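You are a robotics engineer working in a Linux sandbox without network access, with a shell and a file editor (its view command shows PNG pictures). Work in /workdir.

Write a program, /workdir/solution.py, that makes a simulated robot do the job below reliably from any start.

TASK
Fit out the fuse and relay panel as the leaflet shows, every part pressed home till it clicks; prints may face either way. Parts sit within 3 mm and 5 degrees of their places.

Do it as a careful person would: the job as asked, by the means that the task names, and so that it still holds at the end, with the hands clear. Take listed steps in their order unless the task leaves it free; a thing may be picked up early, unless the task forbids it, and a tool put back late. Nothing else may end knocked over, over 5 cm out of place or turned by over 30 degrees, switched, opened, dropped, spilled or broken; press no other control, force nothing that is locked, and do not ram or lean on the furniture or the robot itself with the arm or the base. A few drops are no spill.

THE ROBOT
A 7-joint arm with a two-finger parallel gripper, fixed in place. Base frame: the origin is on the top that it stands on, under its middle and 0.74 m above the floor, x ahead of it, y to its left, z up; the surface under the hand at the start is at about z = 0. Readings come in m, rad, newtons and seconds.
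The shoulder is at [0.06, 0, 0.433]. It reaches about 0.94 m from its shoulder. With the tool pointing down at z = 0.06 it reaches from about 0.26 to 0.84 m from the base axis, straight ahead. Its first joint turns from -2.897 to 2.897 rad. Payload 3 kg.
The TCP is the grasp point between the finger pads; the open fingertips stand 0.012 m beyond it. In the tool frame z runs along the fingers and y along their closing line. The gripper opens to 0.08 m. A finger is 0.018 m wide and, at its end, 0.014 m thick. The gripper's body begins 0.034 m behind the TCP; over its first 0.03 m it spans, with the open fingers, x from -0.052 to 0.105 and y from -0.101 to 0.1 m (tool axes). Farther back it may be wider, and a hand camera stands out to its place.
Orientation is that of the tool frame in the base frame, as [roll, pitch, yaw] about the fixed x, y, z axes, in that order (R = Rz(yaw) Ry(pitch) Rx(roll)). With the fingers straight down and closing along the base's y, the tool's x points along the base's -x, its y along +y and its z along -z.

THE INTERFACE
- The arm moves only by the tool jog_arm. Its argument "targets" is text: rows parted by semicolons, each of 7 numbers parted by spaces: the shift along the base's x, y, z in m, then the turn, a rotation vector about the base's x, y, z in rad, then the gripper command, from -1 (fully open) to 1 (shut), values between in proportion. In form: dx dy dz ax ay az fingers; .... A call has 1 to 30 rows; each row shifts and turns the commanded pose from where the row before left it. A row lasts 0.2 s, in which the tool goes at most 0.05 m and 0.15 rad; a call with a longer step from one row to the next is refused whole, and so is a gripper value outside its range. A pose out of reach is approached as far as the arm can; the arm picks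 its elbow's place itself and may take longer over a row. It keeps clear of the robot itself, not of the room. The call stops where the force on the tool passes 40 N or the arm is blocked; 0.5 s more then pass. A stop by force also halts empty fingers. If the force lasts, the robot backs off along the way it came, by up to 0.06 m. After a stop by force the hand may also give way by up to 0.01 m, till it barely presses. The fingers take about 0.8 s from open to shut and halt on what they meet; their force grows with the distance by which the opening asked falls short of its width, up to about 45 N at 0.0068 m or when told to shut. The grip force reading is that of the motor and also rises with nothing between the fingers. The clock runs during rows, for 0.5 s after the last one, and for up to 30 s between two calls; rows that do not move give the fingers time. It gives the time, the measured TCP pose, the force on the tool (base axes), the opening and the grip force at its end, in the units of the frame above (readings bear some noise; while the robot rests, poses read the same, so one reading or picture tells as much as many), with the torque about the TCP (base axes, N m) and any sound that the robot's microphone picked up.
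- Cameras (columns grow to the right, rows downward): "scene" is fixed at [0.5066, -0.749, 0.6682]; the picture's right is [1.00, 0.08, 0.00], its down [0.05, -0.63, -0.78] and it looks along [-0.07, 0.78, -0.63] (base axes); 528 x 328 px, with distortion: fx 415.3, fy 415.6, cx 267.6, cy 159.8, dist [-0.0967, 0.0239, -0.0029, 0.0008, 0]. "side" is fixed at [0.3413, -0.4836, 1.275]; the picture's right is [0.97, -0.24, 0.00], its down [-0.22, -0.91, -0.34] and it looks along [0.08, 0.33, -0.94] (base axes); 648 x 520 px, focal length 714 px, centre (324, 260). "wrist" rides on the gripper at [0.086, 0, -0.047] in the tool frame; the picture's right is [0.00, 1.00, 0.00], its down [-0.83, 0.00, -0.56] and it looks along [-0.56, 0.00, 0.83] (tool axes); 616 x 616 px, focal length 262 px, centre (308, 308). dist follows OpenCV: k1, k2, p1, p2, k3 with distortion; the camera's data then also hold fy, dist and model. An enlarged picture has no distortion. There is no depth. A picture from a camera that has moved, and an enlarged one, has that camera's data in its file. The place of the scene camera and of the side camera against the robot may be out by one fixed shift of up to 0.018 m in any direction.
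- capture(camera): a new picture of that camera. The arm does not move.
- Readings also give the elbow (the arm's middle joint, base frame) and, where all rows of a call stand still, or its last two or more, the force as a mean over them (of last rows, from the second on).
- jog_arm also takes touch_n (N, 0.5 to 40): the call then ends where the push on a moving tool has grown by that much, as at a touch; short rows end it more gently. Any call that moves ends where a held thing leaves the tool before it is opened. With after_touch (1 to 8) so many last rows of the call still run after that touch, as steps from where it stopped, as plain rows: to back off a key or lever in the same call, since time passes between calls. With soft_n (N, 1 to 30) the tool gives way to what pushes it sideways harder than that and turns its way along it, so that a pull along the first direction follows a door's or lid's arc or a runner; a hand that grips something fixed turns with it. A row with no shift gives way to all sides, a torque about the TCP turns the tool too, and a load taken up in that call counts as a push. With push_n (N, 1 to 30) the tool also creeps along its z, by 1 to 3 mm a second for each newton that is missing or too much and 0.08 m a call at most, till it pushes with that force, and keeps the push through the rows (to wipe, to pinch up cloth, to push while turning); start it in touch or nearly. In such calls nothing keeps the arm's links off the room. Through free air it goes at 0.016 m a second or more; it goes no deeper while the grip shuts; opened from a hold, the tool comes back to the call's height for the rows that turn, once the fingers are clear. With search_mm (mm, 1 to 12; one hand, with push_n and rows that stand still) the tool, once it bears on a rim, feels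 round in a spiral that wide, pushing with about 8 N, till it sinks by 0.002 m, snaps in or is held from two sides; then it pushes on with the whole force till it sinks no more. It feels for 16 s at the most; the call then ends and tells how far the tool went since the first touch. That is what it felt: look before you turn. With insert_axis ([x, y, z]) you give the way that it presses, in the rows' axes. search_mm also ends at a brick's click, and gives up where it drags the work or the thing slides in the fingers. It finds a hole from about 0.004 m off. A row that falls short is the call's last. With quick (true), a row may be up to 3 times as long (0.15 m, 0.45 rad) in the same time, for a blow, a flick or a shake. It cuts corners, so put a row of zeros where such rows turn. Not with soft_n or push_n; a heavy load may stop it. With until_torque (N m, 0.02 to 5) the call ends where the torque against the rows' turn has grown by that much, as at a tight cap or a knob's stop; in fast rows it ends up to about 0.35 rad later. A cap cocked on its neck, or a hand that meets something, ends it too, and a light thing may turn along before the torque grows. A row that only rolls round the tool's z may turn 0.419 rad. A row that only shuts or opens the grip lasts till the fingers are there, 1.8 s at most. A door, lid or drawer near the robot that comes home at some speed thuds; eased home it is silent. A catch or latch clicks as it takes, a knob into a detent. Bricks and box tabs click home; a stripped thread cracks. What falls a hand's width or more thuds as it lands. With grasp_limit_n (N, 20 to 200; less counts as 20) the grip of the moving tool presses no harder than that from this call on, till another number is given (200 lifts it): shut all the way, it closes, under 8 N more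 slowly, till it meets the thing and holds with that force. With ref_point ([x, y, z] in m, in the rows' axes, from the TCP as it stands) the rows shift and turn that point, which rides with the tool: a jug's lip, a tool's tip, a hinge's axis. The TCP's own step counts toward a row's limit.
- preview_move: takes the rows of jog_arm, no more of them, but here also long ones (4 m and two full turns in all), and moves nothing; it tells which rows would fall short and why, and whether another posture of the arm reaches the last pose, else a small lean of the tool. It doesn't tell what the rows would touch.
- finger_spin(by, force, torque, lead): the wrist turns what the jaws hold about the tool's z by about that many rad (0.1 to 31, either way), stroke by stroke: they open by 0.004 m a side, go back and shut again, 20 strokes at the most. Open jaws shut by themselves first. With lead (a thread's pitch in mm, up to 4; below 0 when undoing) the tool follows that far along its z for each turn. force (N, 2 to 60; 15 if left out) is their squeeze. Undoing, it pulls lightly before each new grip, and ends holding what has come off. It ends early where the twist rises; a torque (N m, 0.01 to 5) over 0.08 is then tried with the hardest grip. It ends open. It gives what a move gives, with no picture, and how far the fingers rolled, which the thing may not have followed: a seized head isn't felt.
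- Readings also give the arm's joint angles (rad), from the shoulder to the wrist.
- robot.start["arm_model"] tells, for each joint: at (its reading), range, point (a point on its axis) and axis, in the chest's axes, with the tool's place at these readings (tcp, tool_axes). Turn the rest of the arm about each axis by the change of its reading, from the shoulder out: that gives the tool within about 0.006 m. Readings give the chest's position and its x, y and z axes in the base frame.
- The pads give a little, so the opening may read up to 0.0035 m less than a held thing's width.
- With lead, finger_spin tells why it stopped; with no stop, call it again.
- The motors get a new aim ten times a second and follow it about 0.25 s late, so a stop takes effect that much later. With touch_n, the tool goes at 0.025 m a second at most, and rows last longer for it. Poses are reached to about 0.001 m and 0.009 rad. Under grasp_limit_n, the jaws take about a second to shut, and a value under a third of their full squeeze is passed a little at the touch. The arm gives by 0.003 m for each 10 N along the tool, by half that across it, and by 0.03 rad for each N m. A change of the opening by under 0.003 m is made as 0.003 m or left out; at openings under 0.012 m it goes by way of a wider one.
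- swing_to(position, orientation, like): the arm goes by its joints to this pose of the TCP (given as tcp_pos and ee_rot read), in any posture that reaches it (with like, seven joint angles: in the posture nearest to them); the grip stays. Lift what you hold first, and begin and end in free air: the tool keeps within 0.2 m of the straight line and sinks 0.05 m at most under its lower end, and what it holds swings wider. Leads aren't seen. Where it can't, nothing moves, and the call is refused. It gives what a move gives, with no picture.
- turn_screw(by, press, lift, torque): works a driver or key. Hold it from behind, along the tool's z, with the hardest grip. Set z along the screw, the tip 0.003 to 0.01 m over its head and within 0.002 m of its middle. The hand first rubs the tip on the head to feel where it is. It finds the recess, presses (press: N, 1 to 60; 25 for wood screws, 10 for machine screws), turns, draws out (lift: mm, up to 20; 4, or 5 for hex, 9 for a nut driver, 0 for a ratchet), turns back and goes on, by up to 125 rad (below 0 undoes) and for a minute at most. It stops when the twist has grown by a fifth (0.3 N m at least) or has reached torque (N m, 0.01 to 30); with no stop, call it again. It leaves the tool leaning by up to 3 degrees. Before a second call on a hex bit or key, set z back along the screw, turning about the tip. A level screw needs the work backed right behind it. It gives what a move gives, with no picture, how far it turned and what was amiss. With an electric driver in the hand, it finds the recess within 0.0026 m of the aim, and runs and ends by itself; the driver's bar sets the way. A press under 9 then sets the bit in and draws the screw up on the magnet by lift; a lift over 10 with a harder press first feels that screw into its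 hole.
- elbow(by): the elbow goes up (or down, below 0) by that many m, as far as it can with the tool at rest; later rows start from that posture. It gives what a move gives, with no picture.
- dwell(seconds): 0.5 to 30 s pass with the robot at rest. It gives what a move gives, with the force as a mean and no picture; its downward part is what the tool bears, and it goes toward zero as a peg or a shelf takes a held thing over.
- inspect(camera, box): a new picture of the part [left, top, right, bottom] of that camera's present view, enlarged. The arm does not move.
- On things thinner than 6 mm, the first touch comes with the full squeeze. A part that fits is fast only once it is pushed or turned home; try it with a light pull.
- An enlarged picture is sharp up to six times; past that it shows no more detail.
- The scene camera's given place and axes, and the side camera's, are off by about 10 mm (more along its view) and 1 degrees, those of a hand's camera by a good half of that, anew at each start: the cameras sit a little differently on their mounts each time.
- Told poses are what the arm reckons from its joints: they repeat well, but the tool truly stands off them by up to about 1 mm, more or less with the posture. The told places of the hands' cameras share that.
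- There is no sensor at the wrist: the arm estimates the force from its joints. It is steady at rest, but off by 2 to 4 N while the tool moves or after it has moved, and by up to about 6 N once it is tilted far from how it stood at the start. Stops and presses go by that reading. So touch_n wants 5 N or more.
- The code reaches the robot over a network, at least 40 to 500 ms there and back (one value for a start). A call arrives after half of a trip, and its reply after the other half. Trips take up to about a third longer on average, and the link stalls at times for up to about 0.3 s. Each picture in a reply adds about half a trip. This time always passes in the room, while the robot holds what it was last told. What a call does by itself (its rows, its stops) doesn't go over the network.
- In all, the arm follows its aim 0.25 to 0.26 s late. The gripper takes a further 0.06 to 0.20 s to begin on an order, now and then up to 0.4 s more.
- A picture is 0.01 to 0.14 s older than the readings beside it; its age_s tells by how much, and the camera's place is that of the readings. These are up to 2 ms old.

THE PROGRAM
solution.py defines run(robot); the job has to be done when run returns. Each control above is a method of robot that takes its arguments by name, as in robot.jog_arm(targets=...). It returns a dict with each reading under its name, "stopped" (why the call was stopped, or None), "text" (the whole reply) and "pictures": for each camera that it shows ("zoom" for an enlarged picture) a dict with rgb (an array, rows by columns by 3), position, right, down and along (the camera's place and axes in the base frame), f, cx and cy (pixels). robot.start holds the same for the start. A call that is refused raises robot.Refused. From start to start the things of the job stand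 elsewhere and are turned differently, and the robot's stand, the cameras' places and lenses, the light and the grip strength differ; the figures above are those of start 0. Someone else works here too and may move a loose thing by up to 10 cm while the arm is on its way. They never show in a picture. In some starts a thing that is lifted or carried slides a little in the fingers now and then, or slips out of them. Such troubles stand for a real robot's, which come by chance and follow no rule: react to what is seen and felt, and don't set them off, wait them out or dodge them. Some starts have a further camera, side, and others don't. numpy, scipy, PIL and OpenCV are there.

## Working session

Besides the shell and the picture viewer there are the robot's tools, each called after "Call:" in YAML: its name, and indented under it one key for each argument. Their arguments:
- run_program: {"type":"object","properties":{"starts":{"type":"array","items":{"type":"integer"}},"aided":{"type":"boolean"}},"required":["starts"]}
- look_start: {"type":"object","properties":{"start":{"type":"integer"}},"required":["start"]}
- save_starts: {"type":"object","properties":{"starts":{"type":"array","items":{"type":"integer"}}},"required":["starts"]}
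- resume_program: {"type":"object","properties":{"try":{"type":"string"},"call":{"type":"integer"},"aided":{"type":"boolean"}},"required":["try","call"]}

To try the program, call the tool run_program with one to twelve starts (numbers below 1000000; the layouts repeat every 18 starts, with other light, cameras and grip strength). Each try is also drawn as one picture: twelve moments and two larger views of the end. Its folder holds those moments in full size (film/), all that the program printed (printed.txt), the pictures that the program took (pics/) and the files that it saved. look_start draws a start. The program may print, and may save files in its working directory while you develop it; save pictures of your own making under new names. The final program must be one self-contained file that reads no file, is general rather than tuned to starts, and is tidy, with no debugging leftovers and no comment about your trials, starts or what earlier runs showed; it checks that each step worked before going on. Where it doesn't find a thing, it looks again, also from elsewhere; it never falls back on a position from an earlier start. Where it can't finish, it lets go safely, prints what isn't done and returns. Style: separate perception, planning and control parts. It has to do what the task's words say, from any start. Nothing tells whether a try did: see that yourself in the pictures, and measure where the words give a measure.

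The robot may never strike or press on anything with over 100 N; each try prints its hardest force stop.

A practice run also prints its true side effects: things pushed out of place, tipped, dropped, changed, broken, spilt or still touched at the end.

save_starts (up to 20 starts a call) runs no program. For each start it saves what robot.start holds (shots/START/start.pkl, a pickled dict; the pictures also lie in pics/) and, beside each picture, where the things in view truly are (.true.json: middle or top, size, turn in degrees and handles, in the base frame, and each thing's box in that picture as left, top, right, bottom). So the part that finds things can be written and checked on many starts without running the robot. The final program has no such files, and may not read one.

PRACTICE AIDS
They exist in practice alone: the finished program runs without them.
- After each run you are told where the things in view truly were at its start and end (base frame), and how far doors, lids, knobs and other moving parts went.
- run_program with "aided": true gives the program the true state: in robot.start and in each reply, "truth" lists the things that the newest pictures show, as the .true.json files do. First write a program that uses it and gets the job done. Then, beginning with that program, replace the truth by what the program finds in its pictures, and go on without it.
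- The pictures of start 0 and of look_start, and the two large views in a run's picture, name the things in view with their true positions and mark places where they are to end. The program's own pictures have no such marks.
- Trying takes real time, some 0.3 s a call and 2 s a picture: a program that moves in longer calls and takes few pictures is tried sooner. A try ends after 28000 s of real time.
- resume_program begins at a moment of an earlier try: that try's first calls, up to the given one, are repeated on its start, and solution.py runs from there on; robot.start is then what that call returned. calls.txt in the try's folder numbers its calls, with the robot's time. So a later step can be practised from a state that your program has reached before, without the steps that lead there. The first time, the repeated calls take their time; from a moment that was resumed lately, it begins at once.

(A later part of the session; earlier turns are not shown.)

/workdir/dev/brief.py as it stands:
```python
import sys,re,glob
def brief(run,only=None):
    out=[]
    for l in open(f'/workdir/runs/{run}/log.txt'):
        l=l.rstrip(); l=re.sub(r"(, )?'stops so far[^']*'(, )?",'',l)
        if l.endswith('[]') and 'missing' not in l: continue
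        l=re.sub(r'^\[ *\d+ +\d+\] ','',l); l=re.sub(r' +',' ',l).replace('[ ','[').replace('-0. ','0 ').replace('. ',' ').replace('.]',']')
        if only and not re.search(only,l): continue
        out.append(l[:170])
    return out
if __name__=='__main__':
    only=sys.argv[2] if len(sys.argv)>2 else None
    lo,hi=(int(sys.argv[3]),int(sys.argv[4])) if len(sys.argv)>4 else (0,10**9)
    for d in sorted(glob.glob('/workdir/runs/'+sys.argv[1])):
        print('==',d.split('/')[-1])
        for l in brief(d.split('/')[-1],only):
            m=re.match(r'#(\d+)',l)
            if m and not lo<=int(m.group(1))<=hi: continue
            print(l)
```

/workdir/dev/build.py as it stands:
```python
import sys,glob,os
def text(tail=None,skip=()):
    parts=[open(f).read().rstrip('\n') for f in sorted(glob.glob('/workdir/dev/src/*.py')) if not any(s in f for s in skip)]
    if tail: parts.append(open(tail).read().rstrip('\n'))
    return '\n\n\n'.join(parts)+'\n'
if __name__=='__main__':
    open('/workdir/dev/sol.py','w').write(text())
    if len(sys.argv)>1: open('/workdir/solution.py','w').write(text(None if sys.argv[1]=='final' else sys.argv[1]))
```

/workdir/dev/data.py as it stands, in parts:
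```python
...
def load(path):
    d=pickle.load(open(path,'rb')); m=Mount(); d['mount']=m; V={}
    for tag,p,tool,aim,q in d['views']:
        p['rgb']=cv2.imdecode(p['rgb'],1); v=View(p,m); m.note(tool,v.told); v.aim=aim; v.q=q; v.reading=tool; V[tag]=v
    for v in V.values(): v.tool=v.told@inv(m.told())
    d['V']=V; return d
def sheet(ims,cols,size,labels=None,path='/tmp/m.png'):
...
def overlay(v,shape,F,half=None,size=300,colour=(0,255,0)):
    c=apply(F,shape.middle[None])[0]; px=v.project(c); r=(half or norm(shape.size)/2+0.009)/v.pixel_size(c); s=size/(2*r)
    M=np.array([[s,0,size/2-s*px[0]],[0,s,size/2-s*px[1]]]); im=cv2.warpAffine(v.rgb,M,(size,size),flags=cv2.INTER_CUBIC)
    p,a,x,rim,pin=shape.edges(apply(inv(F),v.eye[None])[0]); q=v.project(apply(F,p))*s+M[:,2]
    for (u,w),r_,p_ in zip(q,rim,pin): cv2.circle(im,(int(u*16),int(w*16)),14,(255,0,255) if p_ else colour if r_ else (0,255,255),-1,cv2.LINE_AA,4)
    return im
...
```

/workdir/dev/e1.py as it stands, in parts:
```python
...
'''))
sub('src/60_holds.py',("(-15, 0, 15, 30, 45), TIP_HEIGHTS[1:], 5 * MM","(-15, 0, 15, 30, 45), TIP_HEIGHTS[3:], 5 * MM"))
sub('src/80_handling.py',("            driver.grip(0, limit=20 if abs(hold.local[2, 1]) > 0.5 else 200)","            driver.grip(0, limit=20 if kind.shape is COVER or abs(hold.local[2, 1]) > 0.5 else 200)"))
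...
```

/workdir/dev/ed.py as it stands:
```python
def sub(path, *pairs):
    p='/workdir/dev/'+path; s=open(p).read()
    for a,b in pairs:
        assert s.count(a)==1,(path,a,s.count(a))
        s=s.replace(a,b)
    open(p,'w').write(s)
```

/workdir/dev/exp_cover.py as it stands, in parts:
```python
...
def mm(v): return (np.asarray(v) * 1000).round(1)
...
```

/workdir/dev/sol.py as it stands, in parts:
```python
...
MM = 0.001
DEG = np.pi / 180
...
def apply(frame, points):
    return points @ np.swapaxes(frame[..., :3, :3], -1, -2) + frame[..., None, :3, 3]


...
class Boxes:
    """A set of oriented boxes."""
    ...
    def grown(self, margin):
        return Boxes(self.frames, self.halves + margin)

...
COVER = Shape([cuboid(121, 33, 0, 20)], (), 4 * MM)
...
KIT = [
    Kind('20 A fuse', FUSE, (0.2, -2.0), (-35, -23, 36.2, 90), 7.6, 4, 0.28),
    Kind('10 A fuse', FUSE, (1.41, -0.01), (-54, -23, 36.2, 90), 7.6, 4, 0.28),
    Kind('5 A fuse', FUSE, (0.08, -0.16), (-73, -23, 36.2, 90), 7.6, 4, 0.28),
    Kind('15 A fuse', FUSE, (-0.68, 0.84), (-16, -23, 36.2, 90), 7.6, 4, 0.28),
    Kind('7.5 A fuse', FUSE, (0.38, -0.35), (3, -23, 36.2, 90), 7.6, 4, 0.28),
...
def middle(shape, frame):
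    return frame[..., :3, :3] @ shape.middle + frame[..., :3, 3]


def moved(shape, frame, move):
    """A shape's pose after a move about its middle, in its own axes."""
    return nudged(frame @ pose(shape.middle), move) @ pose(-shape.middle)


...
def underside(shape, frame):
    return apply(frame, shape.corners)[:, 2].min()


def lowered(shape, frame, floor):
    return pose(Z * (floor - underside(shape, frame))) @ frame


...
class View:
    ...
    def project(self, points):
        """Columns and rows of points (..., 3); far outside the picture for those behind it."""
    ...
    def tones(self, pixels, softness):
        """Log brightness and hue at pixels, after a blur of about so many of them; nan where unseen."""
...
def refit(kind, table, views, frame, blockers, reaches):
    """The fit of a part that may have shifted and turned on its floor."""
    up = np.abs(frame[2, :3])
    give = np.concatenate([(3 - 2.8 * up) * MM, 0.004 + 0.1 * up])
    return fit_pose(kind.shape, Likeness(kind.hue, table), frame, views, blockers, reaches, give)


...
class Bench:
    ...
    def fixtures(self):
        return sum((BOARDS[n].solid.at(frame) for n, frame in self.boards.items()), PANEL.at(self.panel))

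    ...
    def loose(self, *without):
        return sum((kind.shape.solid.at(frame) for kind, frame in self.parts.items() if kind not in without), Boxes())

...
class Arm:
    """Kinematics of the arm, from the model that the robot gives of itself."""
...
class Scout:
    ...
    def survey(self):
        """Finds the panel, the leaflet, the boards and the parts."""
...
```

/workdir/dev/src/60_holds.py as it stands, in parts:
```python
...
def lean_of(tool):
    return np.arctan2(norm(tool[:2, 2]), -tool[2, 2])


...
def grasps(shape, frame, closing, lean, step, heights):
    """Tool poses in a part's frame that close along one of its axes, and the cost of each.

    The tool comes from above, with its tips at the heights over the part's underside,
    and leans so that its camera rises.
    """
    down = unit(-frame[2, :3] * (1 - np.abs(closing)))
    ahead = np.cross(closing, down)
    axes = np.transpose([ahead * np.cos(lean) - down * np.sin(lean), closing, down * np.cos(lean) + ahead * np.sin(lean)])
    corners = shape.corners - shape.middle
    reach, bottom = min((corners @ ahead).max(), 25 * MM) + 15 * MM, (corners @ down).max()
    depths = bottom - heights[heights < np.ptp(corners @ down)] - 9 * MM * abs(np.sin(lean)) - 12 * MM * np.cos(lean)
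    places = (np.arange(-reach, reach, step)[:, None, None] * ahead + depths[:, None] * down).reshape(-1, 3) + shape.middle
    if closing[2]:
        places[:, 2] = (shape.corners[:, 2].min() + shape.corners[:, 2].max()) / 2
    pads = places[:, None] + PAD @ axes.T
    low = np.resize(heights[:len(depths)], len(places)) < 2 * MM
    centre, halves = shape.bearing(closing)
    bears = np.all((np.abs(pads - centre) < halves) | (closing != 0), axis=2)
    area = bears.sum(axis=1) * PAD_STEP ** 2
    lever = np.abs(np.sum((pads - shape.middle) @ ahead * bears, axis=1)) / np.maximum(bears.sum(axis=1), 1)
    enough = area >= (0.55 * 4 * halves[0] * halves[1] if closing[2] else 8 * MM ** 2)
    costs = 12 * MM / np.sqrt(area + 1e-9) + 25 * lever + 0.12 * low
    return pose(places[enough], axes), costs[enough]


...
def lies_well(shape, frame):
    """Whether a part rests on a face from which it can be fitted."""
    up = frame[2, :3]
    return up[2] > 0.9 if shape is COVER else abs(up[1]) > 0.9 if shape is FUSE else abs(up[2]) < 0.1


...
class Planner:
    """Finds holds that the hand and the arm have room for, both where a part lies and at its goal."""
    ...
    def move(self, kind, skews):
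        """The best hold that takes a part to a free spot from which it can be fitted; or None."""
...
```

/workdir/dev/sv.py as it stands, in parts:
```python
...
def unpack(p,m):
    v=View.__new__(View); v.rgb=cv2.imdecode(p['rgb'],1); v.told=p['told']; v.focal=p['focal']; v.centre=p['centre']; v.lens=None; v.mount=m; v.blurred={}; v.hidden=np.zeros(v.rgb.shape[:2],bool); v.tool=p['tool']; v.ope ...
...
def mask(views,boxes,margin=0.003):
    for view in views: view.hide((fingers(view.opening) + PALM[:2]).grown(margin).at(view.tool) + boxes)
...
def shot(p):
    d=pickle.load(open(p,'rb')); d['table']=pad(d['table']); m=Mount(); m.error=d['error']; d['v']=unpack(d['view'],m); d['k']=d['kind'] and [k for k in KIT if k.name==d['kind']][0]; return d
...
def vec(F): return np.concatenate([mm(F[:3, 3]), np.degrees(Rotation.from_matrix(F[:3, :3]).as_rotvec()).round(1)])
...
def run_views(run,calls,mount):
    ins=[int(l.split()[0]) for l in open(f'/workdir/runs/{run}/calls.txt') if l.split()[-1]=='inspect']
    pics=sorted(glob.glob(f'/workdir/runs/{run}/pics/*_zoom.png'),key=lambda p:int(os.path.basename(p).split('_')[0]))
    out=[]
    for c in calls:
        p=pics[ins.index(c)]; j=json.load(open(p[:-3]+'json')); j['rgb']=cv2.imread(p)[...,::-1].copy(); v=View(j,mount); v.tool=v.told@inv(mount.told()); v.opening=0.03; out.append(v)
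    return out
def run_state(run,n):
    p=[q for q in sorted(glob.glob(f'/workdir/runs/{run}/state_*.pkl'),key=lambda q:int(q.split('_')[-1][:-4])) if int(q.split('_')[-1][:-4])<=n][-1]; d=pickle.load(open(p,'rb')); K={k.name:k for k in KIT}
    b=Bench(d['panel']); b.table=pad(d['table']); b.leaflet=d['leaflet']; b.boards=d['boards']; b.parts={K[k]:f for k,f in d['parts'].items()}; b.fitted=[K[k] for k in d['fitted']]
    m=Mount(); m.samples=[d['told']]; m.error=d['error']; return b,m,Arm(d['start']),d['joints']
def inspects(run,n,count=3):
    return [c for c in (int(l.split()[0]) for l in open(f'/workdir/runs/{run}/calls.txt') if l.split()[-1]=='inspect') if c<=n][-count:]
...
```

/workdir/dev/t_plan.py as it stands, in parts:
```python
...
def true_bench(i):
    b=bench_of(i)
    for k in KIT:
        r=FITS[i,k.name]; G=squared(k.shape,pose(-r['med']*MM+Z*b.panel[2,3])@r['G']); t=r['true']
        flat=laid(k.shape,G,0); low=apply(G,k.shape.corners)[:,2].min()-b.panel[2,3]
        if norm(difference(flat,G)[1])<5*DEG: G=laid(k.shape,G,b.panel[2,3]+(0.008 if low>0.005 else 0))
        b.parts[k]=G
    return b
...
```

```bash
cd /workdir/dev; python3 - <<'E'
from ed import sub
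sub('src/60_holds.py',("enough = area >= (0.55 * 4 * halves[0] * halves[1] if closing[2] else 8 * MM ** 2)","enough = area >= (0.55 * 4 * halves[0] * halves[1] if closing[2] and shape is not COVER else 8 * MM ** 2)"))
E
python3 build.py exp_cover.py; OMP_NUM_THREADS=1 python3 - <<'E'
from t_plan import *
for i in (0,1,2,5,8,10):
    start=pickle.load(open(glob.glob(f'/workdir/runs/01[56]_start{i}/survey.pkl')[0],'rb'))['start']; arm=Arm(start); q=np.array(start['joint angles'])
    b=true_bench(i); k=KIT[6]; F0=b.parts[k]
    for name,spin in (('side',np.pi/2),):
        b.parts[k]=lowered(COVER,moved(COVER,F0,[0,0,0,spin,0,0]),underside(COVER,F0)); t=time.time()
        for step in range(3):
            h=Planner(arm,b,q).move(k,(0,15))
            if h is None: print(i,name,'NONE'); break
            print(i,name,'cost %.1f lean %.0f->%.0f'%(h.cost,lean_of(h.tool)/DEG,lean_of(h.leave.tool)/DEG),mm(h.local[:3,3]),h.local[:3,1].round(),'goal up',h.goal[2,:3].round(2),'rest',h.rest[2,:3].round(2),'%.1fs'%(time.time()-t))
            b.parts[k]=h.rest
            if lies_well(COVER,h.rest): break
E
```

```text
0 side cost 4.4 lean 42->51 [ 5.  11.4 10. ] [-0. -0. -1.] goal up [0.93 0.   0.36] rest [0. 0. 1.] 0.6s
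1 side cost 5.9 lean 42->51 [-7.5 25.4 10. ] [-0. -0. -1.] goal up [0.93 0.   0.36] rest [0. 0. 1.] 0.5s
2 side cost 4.5 lean 31->60 [-5.5 15.1 10. ] [0. 0. 1.] goal up [-0.93 -0.    0.36] rest [-0. -0.  1.] 1.2s
5 side cost 4.4 lean 42->51 [-5.  11.4 10. ] [0. 0. 1.] goal up [-0.93  0.    0.36] rest [-0.  0.  1.] 0.5s
8 side cost 4.4 lean 42->51 [ 5.  11.4 10. ] [-0. -0. -1.] goal up [0.93 0.   0.36] rest [0. 0. 1.] 0.5s
10 side cost 4.4 lean 42->51 [-5.  11.4 10. ] [0. 0. 1.] goal up [-0.93  0.    0.36] rest [-0.  0.  1.] 0.5s
```

Call:
run_program:
  starts: [0,8,10,11]
  aided: true

```text
start 0: the program ran to its end; ended at 282 s after 148 calls; force stops 0; side effects: none; picture: runs/029_start0/film.png
truly, at the start (base frame, m): five amp fuse middle [0.329, 0.08, 0.01], turned -148.0 degrees; ten amp fuse middle [0.342, -0.192, 0.002], turned -68.0 degrees; twenty amp fuse middle [0.421, -0.141, 0.002], turned -166.0 degrees; fifteen amp fuse middle [0.556, -0.157, 0.01], turned 66.0 degrees; seven and a half amp fuse middle [0.325, -0.041, 0.002], turned 162.0 degrees; thirty amp fuse middle [0.346, 0.025, 0.01], turned 56.0 degrees; starter relay middle [0.469, -0.155, 0.01], turned 57.0 degrees; lamp relay middle [0.694, -0.126, 0.01], turned -146.0 degrees; flasher unit middle [0.574, 0.013, 0.013], turned 63.0 degrees; ignition unit middle [0.719, -0.157, 0.015], turned 36.0 degrees; diode block middle [0.779, -0.089, 0.007], turned -49.0 degrees; test port bung middle [0.554, -0.268, 0.009], turned 1.0 degrees; fuse cover middle [0.406, 0.129, 0.018], turned 121.0 degrees; leaflet middle [0.654, 0.191, 0.133], turned -52.0 degrees; fuse parts board middle [0.354, 0.116, 0.009], turned -56.0 degrees; freeze spray can middle [0.396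, 0.537, 0.103], turned -37.0 degrees
truly, at the end (base frame, m): five amp fuse middle [0.329, 0.08, 0.01], turned -148.0 degrees; ten amp fuse middle [0.342, -0.192, 0.002], turned -68.0 degrees; twenty amp fuse middle [0.421, -0.141, 0.002], turned -166.0 degrees; fifteen amp fuse middle [0.556, -0.157, 0.01], turned 66.0 degrees; seven and a half amp fuse middle [0.325, -0.041, 0.002], turned 162.0 degrees; thirty amp fuse middle [0.346, 0.025, 0.01], turned 56.0 degrees; starter relay middle [0.469, -0.155, 0.01], turned 57.0 degrees; lamp relay middle [0.694, -0.126, 0.01], turned -146.0 degrees; flasher unit middle [0.574, 0.013, 0.013], turned 63.0 degrees; ignition unit middle [0.719, -0.157, 0.015], turned 36.0 degrees; diode block middle [0.779, -0.089, 0.007], turned -49.0 degrees; test port bung middle [0.554, -0.268, 0.009], turned 1.0 degrees; fuse cover middle [0.482, -0.048, 0.044], turned -45.0 degrees; fuse parts board middle [0.354, 0.116, 0.009], turned -56.0 degrees; leaflet middle [0.654, 0.191, 0.133], turned -52.0 degrees; relay parts board middle [0.671, -0.238, 0.01], turned -42.0 degrees
Not fitted: 20 A fuse, 10 A fuse, 5 A fuse, 15 A fuse, 7.5 A fuse, 30 A fuse, starter relay, lamp relay, flasher unit, ignition unit, diode block, test port bung.

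start 8: the program ran to its end; ended at 262 s after 158 calls; force stops 0; side effects: none; picture: runs/029_start8/film.png
truly, at the start (base frame, m): five amp fuse middle [0.248, -0.046, 0.002], turned 94.0 degrees; ten amp fuse middle [0.158, -0.337, 0.002], turned -160.0 degrees; twenty amp fuse middle [0.067, -0.267, 0.002], turned -65.0 degrees; fifteen amp fuse middle [0.129, -0.416, 0.002], turned -116.0 degrees; seven and a half amp fuse middle [0.37, -0.279, 0.002], turned -19.0 degrees; thirty amp fuse middle [0.116, -0.319, 0.002], turned 104.0 degrees; starter relay middle [0.371, -0.718, 0.01], turned -127.0 degrees; lamp relay middle [0.177, -0.541, 0.015], turned -172.0 degrees; flasher unit middle [0.258, -0.687, 0.017], turned -22.0 degrees; ignition unit middle [0.244, -0.794, 0.011], turned 80.0 degrees; diode block middle [0.168, -0.738, 0.007], turned 117.0 degrees; test port bung middle [0.169, -0.489, 0.009], turned 118.0 degrees; fuse cover middle [0.421, -0.137, 0.01], turned 118.0 degrees; leaflet middle [0.54, -0.449, 0.133], turned -90.0 degrees; fuse parts board middle [0.25, -0.16, 0.009], turned -90.0 degrees; relay parts board middle [0.145, -0.637, 0.01], turned -55.0 degrees
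truly, at the end (base frame, m): five amp fuse middle [0.248, -0.046, 0.002], turned 94.0 degrees; ten amp fuse middle [0.158, -0.337, 0.002], turned -160.0 degrees; twenty amp fuse middle [0.067, -0.267, 0.002], turned -65.0 degrees; fifteen amp fuse middle [0.129, -0.416, 0.002], turned -116.0 degrees; seven and a half amp fuse middle [0.37, -0.279, 0.002], turned -19.0 degrees; thirty amp fuse middle [0.116, -0.319, 0.002], turned 104.0 degrees; starter relay middle [0.371, -0.718, 0.01], turned -127.0 degrees; lamp relay middle [0.177, -0.541, 0.015], turned -172.0 degrees; flasher unit middle [0.258, -0.687, 0.017], turned -22.0 degrees; ignition unit middle [0.244, -0.794, 0.011], turned 80.0 degrees; diode block middle [0.168, -0.738, 0.007], turned 117.0 degrees; test port bung middle [0.169, -0.489, 0.009], turned 118.0 degrees; fuse cover middle [0.257, -0.374, 0.044], turned 90.0 degrees; fuse parts board middle [0.25, -0.16, 0.009], turned -90.0 degrees; leaflet middle [0.54, -0.449, 0.133], turned -90.0 degrees; relay parts board middle [0.145, -0.637, 0.01], turned -55.0 degrees
Not fitted: 20 A fuse, 10 A fuse, 5 A fuse, 15 A fuse, 7.5 A fuse, 30 A fuse, starter relay, lamp relay, flasher unit, ignition unit, diode block, test port bung.

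start 10: the program ran to its end; ended at 1612 s after 1181 calls; force stops 0; side effects: none; picture: runs/029_start10/film.png
truly, at the start (base frame, m): five amp fuse middle [0.536, 0.254, 0.002], turned -152.0 degrees; ten amp fuse middle [0.393, 0.333, 0.01], turned -79.0 degrees; twenty amp fuse middle [0.246, 0.301, 0.01], turned -157.0 degrees; fifteen amp fuse middle [0.304, 0.372, 0.002], turned -147.0 degrees; seven and a half amp fuse middle [0.294, 0.316, 0.01], turned -37.0 degrees; thirty amp fuse middle [0.47, 0.4, 0.006], turned 88.0 degrees; starter relay middle [0.684, 0.285, 0.01], turned 38.0 degrees; lamp relay middle [0.82, 0.181, 0.018], turned -142.0 degrees; flasher unit middle [0.882, 0.161, 0.021], turned -36.0 degrees; ignition unit middle [0.464, 0.209, 0.011], turned 75.0 degrees; diode block middle [0.74, 0.384, 0.007], turned -111.0 degrees; test port bung middle [0.564, 0.444, 0.009], turned 75.0 degrees; fuse cover middle [0.59, 0.164, 0.01], turned -127.0 degrees; fuse parts board middle [0.318, 0.272, 0.009], turned 0.0 degrees
truly, at the end (base frame, m): five amp fuse middle [0.536, 0.254, 0.002], turned -152.0 degrees; ten amp fuse middle [0.393, 0.333, 0.01], turned -79.0 degrees; twenty amp fuse middle [0.246, 0.301, 0.01], turned -157.0 degrees; fifteen amp fuse middle [0.304, 0.372, 0.002], turned -147.0 degrees; seven and a half amp fuse middle [0.294, 0.316, 0.01], turned -37.0 degrees; thirty amp fuse middle [0.47, 0.4, 0.006], turned 88.0 degrees; starter relay middle [0.684, 0.285, 0.01], turned 38.0 degrees; lamp relay middle [0.82, 0.181, 0.018], turned -142.0 degrees; flasher unit middle [0.882, 0.161, 0.021], turned -36.0 degrees; ignition unit middle [0.464, 0.209, 0.011], turned 75.0 degrees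; diode block middle [0.74, 0.384, 0.007], turned -111.0 degrees; test port bung middle [0.564, 0.444, 0.009], turned 75.0 degrees; fuse cover middle [0.501, 0.139, 0.016], turned -171.0 degrees; fuse parts board middle [0.318, 0.272, 0.009], turned 0.0 degrees; leaflet middle [0.55, 0.603, 0.133], turned 6.0 degrees; relay parts board middle [0.795, 0.211, 0.01], turned 5.0 degrees
The work had to stop: the fuse cover is not where it was.
Not fitted: 20 A fuse, 10 A fuse, 5 A fuse, 15 A fuse, 7.5 A fuse, 30 A fuse, fuse cover, starter relay, lamp relay, flasher unit, ignition unit, diode block, test port bung.

start 11: the program ran to its end; ended at 109 s after 75 calls; force stops 0; side effects: none; picture: runs/029_start11/film.png
truly, at the start (base frame, m): five amp fuse middle [0.593, 0.395, 0.002], turned -62.0 degrees; ten amp fuse middle [0.286, 0.174, 0.002], turned -103.0 degrees; twenty amp fuse middle [0.408, 0.386, 0.002], turned -16.0 degrees; fifteen amp fuse middle [0.158, 0.323, 0.01], turned -63.0 degrees; seven and a half amp fuse middle [0.583, 0.13, 0.002], turned 127.0 degrees; thirty amp fuse middle [0.547, 0.4, 0.002], turned -88.0 degrees; starter relay middle [0.607, 0.361, 0.012], turned 28.0 degrees; lamp relay middle [0.522, 0.136, 0.01], turned -37.0 degrees; flasher unit middle [0.818, 0.274, 0.013], turned 119.0 degrees; ignition unit middle [0.666, 0.119, 0.011], turned -124.0 degrees; diode block middle [0.668, 0.005, 0.007], turned -29.0 degrees; test port bung middle [0.683, 0.348, 0.009], turned 14.0 degrees; fuse cover middle [0.224, 0.403, 0.015], turned 153.0 degrees; relay parts board middle [0.712, 0.238, 0.01], turned 0.0 degrees; fuse parts board middle [0.232, 0.309, 0.009], turned -8.0 degrees
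truly, at the end (base frame, m): five amp fuse middle [0.593, 0.395, 0.002], turned -62.0 degrees; ten amp fuse middle [0.286, 0.174, 0.002], turned -103.0 degrees; twenty amp fuse middle [0.408, 0.386, 0.002], turned -16.0 degrees; fifteen amp fuse middle [0.158, 0.323, 0.01], turned -63.0 degrees; seven and a half amp fuse middle [0.583, 0.13, 0.002], turned 127.0 degrees; thirty amp fuse middle [0.547, 0.4, 0.002], turned -88.0 degrees; starter relay middle [0.607, 0.361, 0.012], turned 28.0 degrees; lamp relay middle [0.522, 0.136, 0.01], turned -37.0 degrees; flasher unit middle [0.818, 0.274, 0.013], turned 119.0 degrees; ignition unit middle [0.666, 0.119, 0.011], turned -124.0 degrees; diode block middle [0.668, 0.005, 0.007], turned -29.0 degrees; test port bung middle [0.683, 0.348, 0.009], turned 14.0 degrees; fuse cover middle [0.224, 0.403, 0.015], turned 153.0 degrees; fuse parts board middle [0.232, 0.309, 0.009], turned -8.0 degrees; freeze spray can middle [0.0, 0.61, 0.103], turned 8.0 degrees; leaflet middle [0.527, 0.552, 0.133], turned 5.0 degrees
The work had to stop: the fuse cover is not where it was.
Not fitted: 20 A fuse, 10 A fuse, 5 A fuse, 15 A fuse, 7.5 A fuse, 30 A fuse, fuse cover, starter relay, lamp relay, flasher unit, ignition unit, diode block, test port bung.
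```

```bash
cd /workdir/dev; python3 brief.py '029_start[08]' '.'; python3 brief.py '029_start11' '.'; python3 brief.py '029_start10' '.' 0 330
```

```text
== 029_start0
#56 stock 2 missing [] off []
#56 surveyed [1.2 7.6 1.2 0 -0.1 -0.1]
#63 examine fuse cover True 0.16 [-204 47.8 18 ] [0 0 1] err [0 0.1 -0.1] tilt 0/0
#63 take fuse cover move cost 3.4 lean 52->59 closing [0 -1 -0] [12.5 0 1 ]
#68 sight 0.15 [0.2 0.2 0 ] 0.1
#69 down 0.0 [0.8 0.9 -0.1 0 0.1 0.3]
#71 took 32.6 of 33.0
#78 set down [100 -200 10]
spoil False True
#95 examine fuse cover True 0.13 [148 -209.3 10 ] [0 0 -1] err [0 0.4 -0.1] tilt 180/180
#95 take fuse cover move cost 3.4 lean 52->59 closing [0 -1 -0] [12.5 0 1 ]
#100 sight 0.09 [-0.7 0.1 0 ] -0.0
#101 down 0.0 [0.6 -0.5 -0.5 0 -0.1 0 ]
#103 took 32.6 of 33.0
#110 set down [100 -160 10]
#126 examine fuse cover True 0.16 [89 -204.7 10 ] [0 0 1] err [0.5 0.4 -0.1] tilt 0/0
#126 take fuse cover FIT cost 0.7 lean 0->0 closing [0 1 0] [0 0 16.5]
#131 sight 0.11 [0.9 0 0 ] -0.3
#132 down 0.0 [0.3 -0.1 -0.7 0.1 0.1 -0.2]
#134 took 32.6 of 33.0
#137 panel [0.1 0 0.2 0 0 0 ]
#139 held False [-1.5 0.1 0.2] [0 -0.1 0.1] err [-0.7 1.4 -0.6] tilt 0/0
#140 enter [0.6 0.2 -0.8] F6
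#147 DONE fuse cover
#147 press 0.0 F21c
end 148 474864
== 029_start8
#63 stock 2 missing [] off []
#63 surveyed [-6.5 0.1 2 0.7 0.3 0.6]
#71 examine fuse cover True 0.16 [-262.8 140.7 10 ] [0 0 1] err [-0.6 0.3 -0.1] tilt 0/0
#71 take fuse cover move cost 3.4 lean 52->59 closing [0 1 0] [-12.5 0 1 ]
#76 sight 0.14 [0 0.4 0 ] 0.0
#77 down 0.0 [0.7 0.1 -0.3 -0.1 -0.1 -0.1]
#79 took 32.8 of 33.0
#87 set down [50 -240 10]
spoil False True
#103 examine fuse cover True 0.09 [84.1 -247.2 10 ] [0 0 -1] err [0.1 -0.3 -0.1] tilt 180/180
#103 take fuse cover move cost 3.4 lean 52->59 closing [0 1 0] [-12.5 0 1 ]
#108 sight 0.07 [0 0.2 0 ] -0.2
#109 down 0.0 [0.6 0.4 0 0.2 -0.1 -0.1]
#111 took 32.6 of 33.0
#119 set down [50 -200 10]
#137 examine fuse cover True 0.13 [9.1 -224.5 10 ] [0 0 1] err [-0.3 -0.3 -0.1] tilt 0/0
#137 take fuse cover FIT cost 0.7 lean 0->0 closing [0 -1 -0] [0 0 16.5]
#141 sight 0.12 [0.8 -0.8 0 ] 0.1
#142 down 0.0 [-0.1 -0.1 -0.5 -0.1 0.1 0.4]
#144 took 32.6 of 33.0
#147 panel [-0.1 0.2 0.9 0 -0.1 0 ]
#149 held False [2.1 0.1 -0.3] [0.1 -0.6 -0.4] err [0.4 -0.5 0.1] tilt 0/0
#150 enter [0.8 0.3 -1.6] F4
#157 DONE fuse cover
#157 press 0.3 F20c
end 158 472824
== 029_start11
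#61 stock 2 missing [] off []
#61 surveyed [-4.3 4.2 1 -0.5 -0.5 -0.4]
#68 examine fuse cover True 0.15 [-276.4 123.9 14 ] [-0.06 0.13 0.99] err [-0.1 0.8 -0.1] tilt 8/8
#68 take fuse cover move cost 6.8 lean 7->3 closing [0 -1 -0] [-0.3 0 14.5]
#73 sight TROUBLE the fuse cover is not where it was
end 75 467984
== 029_start10
#67 stock 2 missing [] off []
#67 surveyed [1.7 2.9 0 0.2 0.2 0.2]
#74 examine fuse cover True 0.12 [40.2 -166.1 10 ] [0 0 1] err [-0.5 -1 -0.1] tilt 0/0
#74 take fuse cover move cost 3.1 lean 42->53 closing [0 1 0] [0 0 20.9]
#78 sight 0.19 [0 0.4 0 ] -0.2
#79 down 0.0 [0.4 -0.5 0.1 -0.1 0 0 ]
#81 took 32.5 of 33.0
#88 set down [-100 -200 16.5]
spoil True True
#98 examine fuse cover False 0.04 [-100 -200 10.1] [0 0 1] err [-51.8 -9.7 -6 ] tilt 0/90
#139 stock 2 missing [] off []
#155 examine fuse cover False 0.05 [-49.2 -190.5 18.4] [0.01 1 -0.07] err [-1 -0.3 2.3] tilt 94/90
#174 examine fuse cover False 0.05 [232 -181.1 17.3] [0.01 1 -0.03] err [280.2 8.7 1.1] tilt 92/90
#190 examine fuse cover False 0.04 [-252.3 3 23.7] [0 1 0.05] err [-203.8 193.5 7.5] tilt 87/90
#227 stock 2 missing [] off ['fuse cover']
#243 examine fuse cover False 0.03 [245.9 -190.1 18.5] [-0.01 1 -0.08] err [294.2 -0.2 2.3] tilt 94/90
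#259 examine fuse cover True 0.09 [-63.9 -29.1 45 ] [0 0 -1] err [-15.4 161.2 28.9] tilt 180/90
#259 take fuse cover move cost 3.4 lean 52->59 closing [0 -1 -0] [12.5 0 1 ]
#264 sight 0.06 [-0.2 -0.4 0 ] 2.8
#265 down 0.0 [0.5 0.2 -0.5 -0.1 0 0 ]
#268 take TROUBLE the fingers did not close on the fuse cover
#284 examine fuse cover True 0.18 [-20.4 -25.4 45 ] [0 0 -1] err [28 164.8 28.9] tilt 180/90
#284 take fuse cover move cost 3.4 lean 52->59 closing [0 1 0] [-12.5 0 1 ]
#288 sight 0.12 [-1.3 -2.6 0 ] -0.3
#289 down 0.0 [0.9 0.1 0.1 0.2 0 -0.2]
#292 take TROUBLE the fingers did not close on the fuse cover
#308 examine fuse cover False 0.00 [-21.8 -28 45 ] [0 0 -1] err [26.7 162.2 28.9] tilt 180/90
end 1181 645600
```

```bash
cd /workdir/dev; OMP_NUM_THREADS=1 python3 - <<'E'
from sv import *
ims=[]
for run,n in (('029_start10',155),('029_start8',103),('029_start10',284)):
    d=shot(glob.glob(f'/workdir/runs/{run}/shot_{n}_*.pkl')[0]); m=d['v'].mount
    vs=[unpack(p,m) for p in d['views']]; print(len(vs))
    ims+=[v.rgb for v in vs[:4]]
b,m,arm,q=run_state('029_start11',70); v=run_views('029_start11',inspects('029_start11',73,1),m)[0]; k=KIT[6]; F=b.parts[k]
ims+=[v.rgb,overlay(v,COVER,F,size=400)]
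v.opening=0.04; mask([v],Boxes(),MM)
s,G=refit(k,b.table,[v],F,(b.fixtures()+b.loose(k)).grown(-MM),(3*MM,1.5*MM,1.2*MM)); print(s,vec(inv(F)@G)); ims+=[overlay(v,COVER,G,size=400)]
sheet(ims,4,380)
E
```

```text
6
6
6
0.18492797875165004 [-3.2 -0.2  0.1  0.1 -1.1  0.2]
```

View /tmp/m.png

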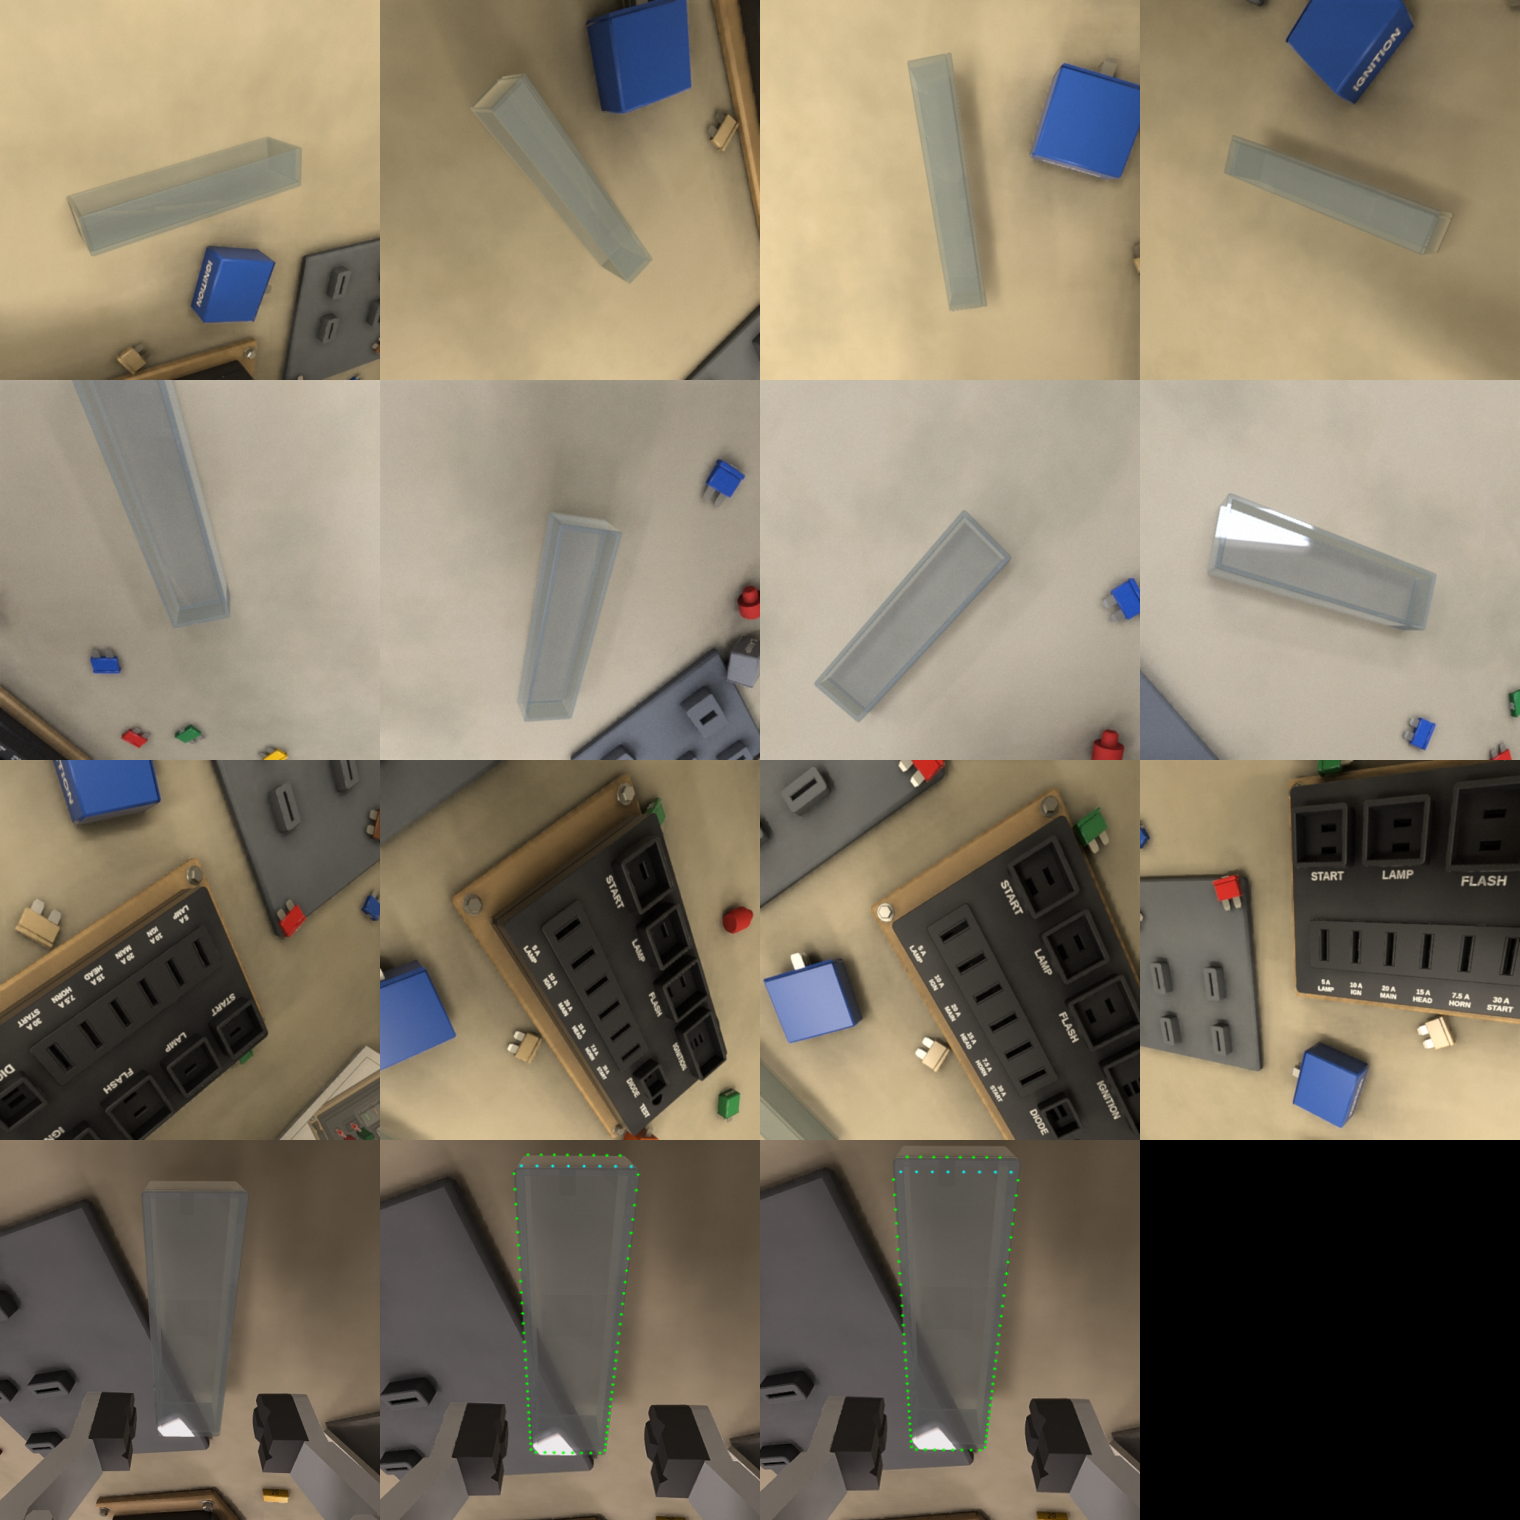

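```bash
cd /workdir/dev; OMP_NUM_THREADS=1 python3 - <<'E'
from sv import *
import warnings; warnings.simplefilter('ignore')
for p in sorted(glob.glob('/workdir/runs/02[6789]*/shot_*_examine.pkl')):
    d=pickle.load(open(p,'rb'))
    if d['kind']!='fuse cover': continue
    d=shot(p); m=d['v'].mount; vs=[unpack(q,m) for q in d['views']]; mask(vs,Boxes()); F=d['F'][1]
    if norm(middle(COVER,F)-d['truth']['centre'])>0.005: continue
    up=np.round(F[2,:3]); pts=COVER.middle+up*COVER.size/2+(np.random.default_rng(0).uniform(-.45,.45,(500,3))*COVER.size*(1-np.abs(up)))
    t=np.concatenate([v.tones(v.project(apply(F,pts)),1) for v in vs])-d['table']
    print(p.split('/')[3],p.split('_')[-2],d['truth']['tilt'],'z',mm(middle(COVER,F)[2]),np.nanpercentile(t,20,axis=0).round(2),np.nanmedian(t,axis=0).round(2),np.nanpercentile(t,80,axis=0).round(2),d['table'].round(2))
E
```

```text
026_start1 367 0 z 10.0 [-0.14 -0.1   0.1 ] [-0.11 -0.09  0.11] [-0.09 -0.08  0.13] [ 4.85  0.14 -0.18]
026_start2 077 10 z 14.5 [-0.04 -0.1   0.12] [ 0.02 -0.09  0.14] [ 0.11 -0.08  0.15] [ 4.85  0.06 -0.2 ]
026_start2 408 0 z 10.3 [-0.05 -0.1   0.11] [ 0.01 -0.09  0.12] [ 0.13 -0.08  0.14] [ 4.85  0.06 -0.2 ]
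026_start3 541 0 z 9.8 [-0.13 -0.1   0.1 ] [-0.05 -0.09  0.11] [-0.01 -0.08  0.13] [ 4.85  0.1  -0.18]
026_start4 398 6 z 15.4 [-0.22 -0.11  0.1 ] [-0.18 -0.09  0.12] [-0.13 -0.08  0.16] [ 4.85  0.05 -0.14]
026_start4 419 0 z 9.9 [-0.04 -0.11  0.11] [ 0.04 -0.09  0.11] [ 0.08 -0.08  0.13] [ 4.85  0.05 -0.14]
026_start4 450 0 z 44.9 [-0.3  -0.12  0.16] [-0.23 -0.11  0.17] [-0.17 -0.09  0.18] [ 4.85  0.05 -0.14]
026_start6 423 10 z 14.3 [ 0.04 -0.1   0.1 ] [ 0.09 -0.08  0.11] [ 0.12 -0.08  0.14] [ 4.85  0.11 -0.18]
026_start6 438 0 z 9.9 [ 0.02 -0.1   0.11] [ 0.04 -0.09  0.12] [ 0.07 -0.08  0.13] [ 4.85  0.11 -0.18]
026_start6 463 0 z 9.9 [-0.   -0.1   0.09] [ 0.04 -0.08  0.1 ] [ 0.11 -0.08  0.12] [ 4.85  0.11 -0.18]
026_start6 483 0 z 9.9 [ 0.01 -0.1   0.09] [ 0.03 -0.08  0.1 ] [ 0.08 -0.08  0.12] [ 4.85  0.11 -0.18]
026_start7 363 0 z 10.0 [ 0.   -0.1   0.09] [ 0.03 -0.09  0.1 ] [ 0.11 -0.08  0.12] [ 4.85  0.06 -0.13]
026_start7 379 0 z 10.0 [ 0.03 -0.1   0.1 ] [ 0.05 -0.09  0.1 ] [ 0.08 -0.08  0.13] [ 4.85  0.06 -0.13]
026_start7 411 6 z 47.1 [-0.18 -0.12  0.16] [-0.11 -0.11  0.17] [-0.02 -0.1   0.18] [ 4.85  0.06 -0.13]
027_start54 355 0 z 17.9 [-0.27 -0.12  0.17] [-0.17 -0.11  0.17] [-0.09 -0.11  0.18] [ 4.85  0.14 -0.18]
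027_start59 386 0 z 9.5 [-0.03 -0.11  0.11] [ 0.02 -0.1   0.12] [ 0.05 -0.09  0.14] [ 4.78  0.12 -0.2 ]
027_start62 396 0 z 9.9 [-0.27 -0.1   0.1 ] [-0.22 -0.09  0.1 ] [-0.19 -0.08  0.12] [ 4.77  0.09 -0.21]
027_start63 358 5 z 14.7 [-0.31 -0.11  0.1 ] [-0.26 -0.09  0.11] [-0.16 -0.08  0.16] [ 4.83  0.06 -0.2 ]
027_start64 413 0 z 9.8 [-0.16 -0.1   0.11] [-0.13 -0.09  0.11] [-0.02 -0.08  0.13] [ 4.97  0.1  -0.16]
027_start65 424 8 z 14.1 [-0.15 -0.11  0.09] [-0.04 -0.08  0.1 ] [-0.   -0.08  0.13] [ 5.02  0.08 -0.15]
028_start66 396 5 z 14.7 [-0.02 -0.11  0.1 ] [ 0.01 -0.08  0.1 ] [ 0.03 -0.08  0.13] [ 4.9   0.08 -0.15]
028_start67 488 0 z 9.6 [-0.05 -0.11  0.1 ] [-0.02 -0.09  0.11] [ 0.03 -0.08  0.13] [ 4.67  0.12 -0.23]
028_start68 828 0 z 10.4 [-0.11 -0.11  0.11] [-0.08 -0.09  0.12] [-0.04 -0.09  0.13] [ 4.78  0.06 -0.14]
028_start68 893 180 z 10.4 [-0.25 -0.06  0.05] [-0.05 -0.05  0.06] [ 0.07 -0.04  0.08] [ 4.78  0.06 -0.14]
028_start68 912 180 z 10.4 [-0.24 -0.06  0.05] [-0.16 -0.05  0.06] [-0.01 -0.05  0.08] [ 4.78  0.06 -0.14]
028_start68 946 180 z 10.4 [-0.28 -0.06  0.05] [-0.1  -0.05  0.06] [-0.01 -0.04  0.07] [ 4.78  0.06 -0.14]
028_start68 962 180 z 10.4 [-0.2  -0.06  0.05] [-0.05 -0.05  0.06] [ 0.05 -0.04  0.07] [ 4.78  0.06 -0.14]
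028_start68 983 180 z 10.4 [-0.22 -0.06  0.05] [-0.12 -0.05  0.06] [ 0.05 -0.04  0.08] [ 4.78  0.06 -0.14]
028_start69 408 0 z 18.1 [-0.2  -0.12  0.17] [-0.17 -0.11  0.18] [-0.13 -0.11  0.18] [ 4.84  0.06 -0.11]
028_start70 583 2 z 45.9 [-0.34 -0.12  0.15] [-0.27 -0.1   0.17] [-0.19 -0.08  0.18] [ 5.03  0.1  -0.17]
028_start70 634 4 z 51.6 [-0.24 -0.12  0.17] [-0.19 -0.11  0.17] [-0.12 -0.09  0.18] [ 5.03  0.1  -0.17]
029_start0 063 0 z 17.9 [-0.3  -0.12  0.17] [-0.26 -0.11  0.17] [-0.19 -0.1   0.18] [ 4.87  0.08 -0.15]
029_start0 095 180 z 9.9 [-0.11 -0.06  0.05] [ 0.01 -0.05  0.06] [ 0.11 -0.04  0.07] [ 4.87  0.08 -0.15]
029_start0 126 0 z 9.9 [-0.06 -0.11  0.1 ] [ 0.04 -0.09  0.11] [ 0.1  -0.08  0.13] [ 4.87  0.08 -0.15]
029_start10 074 0 z 9.9 [-0.2  -0.11  0.1 ] [-0.08 -0.09  0.11] [-0.05 -0.08  0.13] [ 4.99  0.11 -0.25]
029_start10 1020 90 z 16.1 [-0.14 -0.12  0.12] [-0.1  -0.11  0.13] [-0.04 -0.1   0.14] [ 4.99  0.11 -0.25]
029_start10 155 90 z 18.3 [-0.15 -0.12  0.12] [-0.11 -0.11  0.13] [-0.02 -0.1   0.14] [ 4.99  0.11 -0.25]
029_start10 435 90 z 18.3 [-0.18 -0.12  0.11] [-0.11 -0.11  0.13] [-0.06 -0.1   0.14] [ 4.99  0.11 -0.25]
029_start10 769 90 z 18.8 [-0.14 -0.12  0.11] [-0.09 -0.11  0.13] [ 0.   -0.09  0.14] [ 4.99  0.11 -0.25]
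029_start11 068 8 z 14.9 [-0.15 -0.1   0.1 ] [-0.12 -0.09  0.11] [-0.1  -0.08  0.13] [ 4.72  0.14 -0.19]
029_start8 071 0 z 9.9 [-0.25 -0.1   0.09] [-0.23 -0.09  0.1 ] [-0.2  -0.08  0.12] [ 4.99  0.05 -0.1 ]
029_start8 103 180 z 9.9 [-0.13 -0.06  0.05] [-0.07 -0.05  0.06] [ 0.   -0.04  0.07] [ 4.99  0.05 -0.1 ]
029_start8 137 0 z 9.9 [-0.11 -0.11  0.1 ] [-0.05 -0.09  0.11] [-0.01 -0.08  0.12] [ 4.99  0.05 -0.1 ]
```

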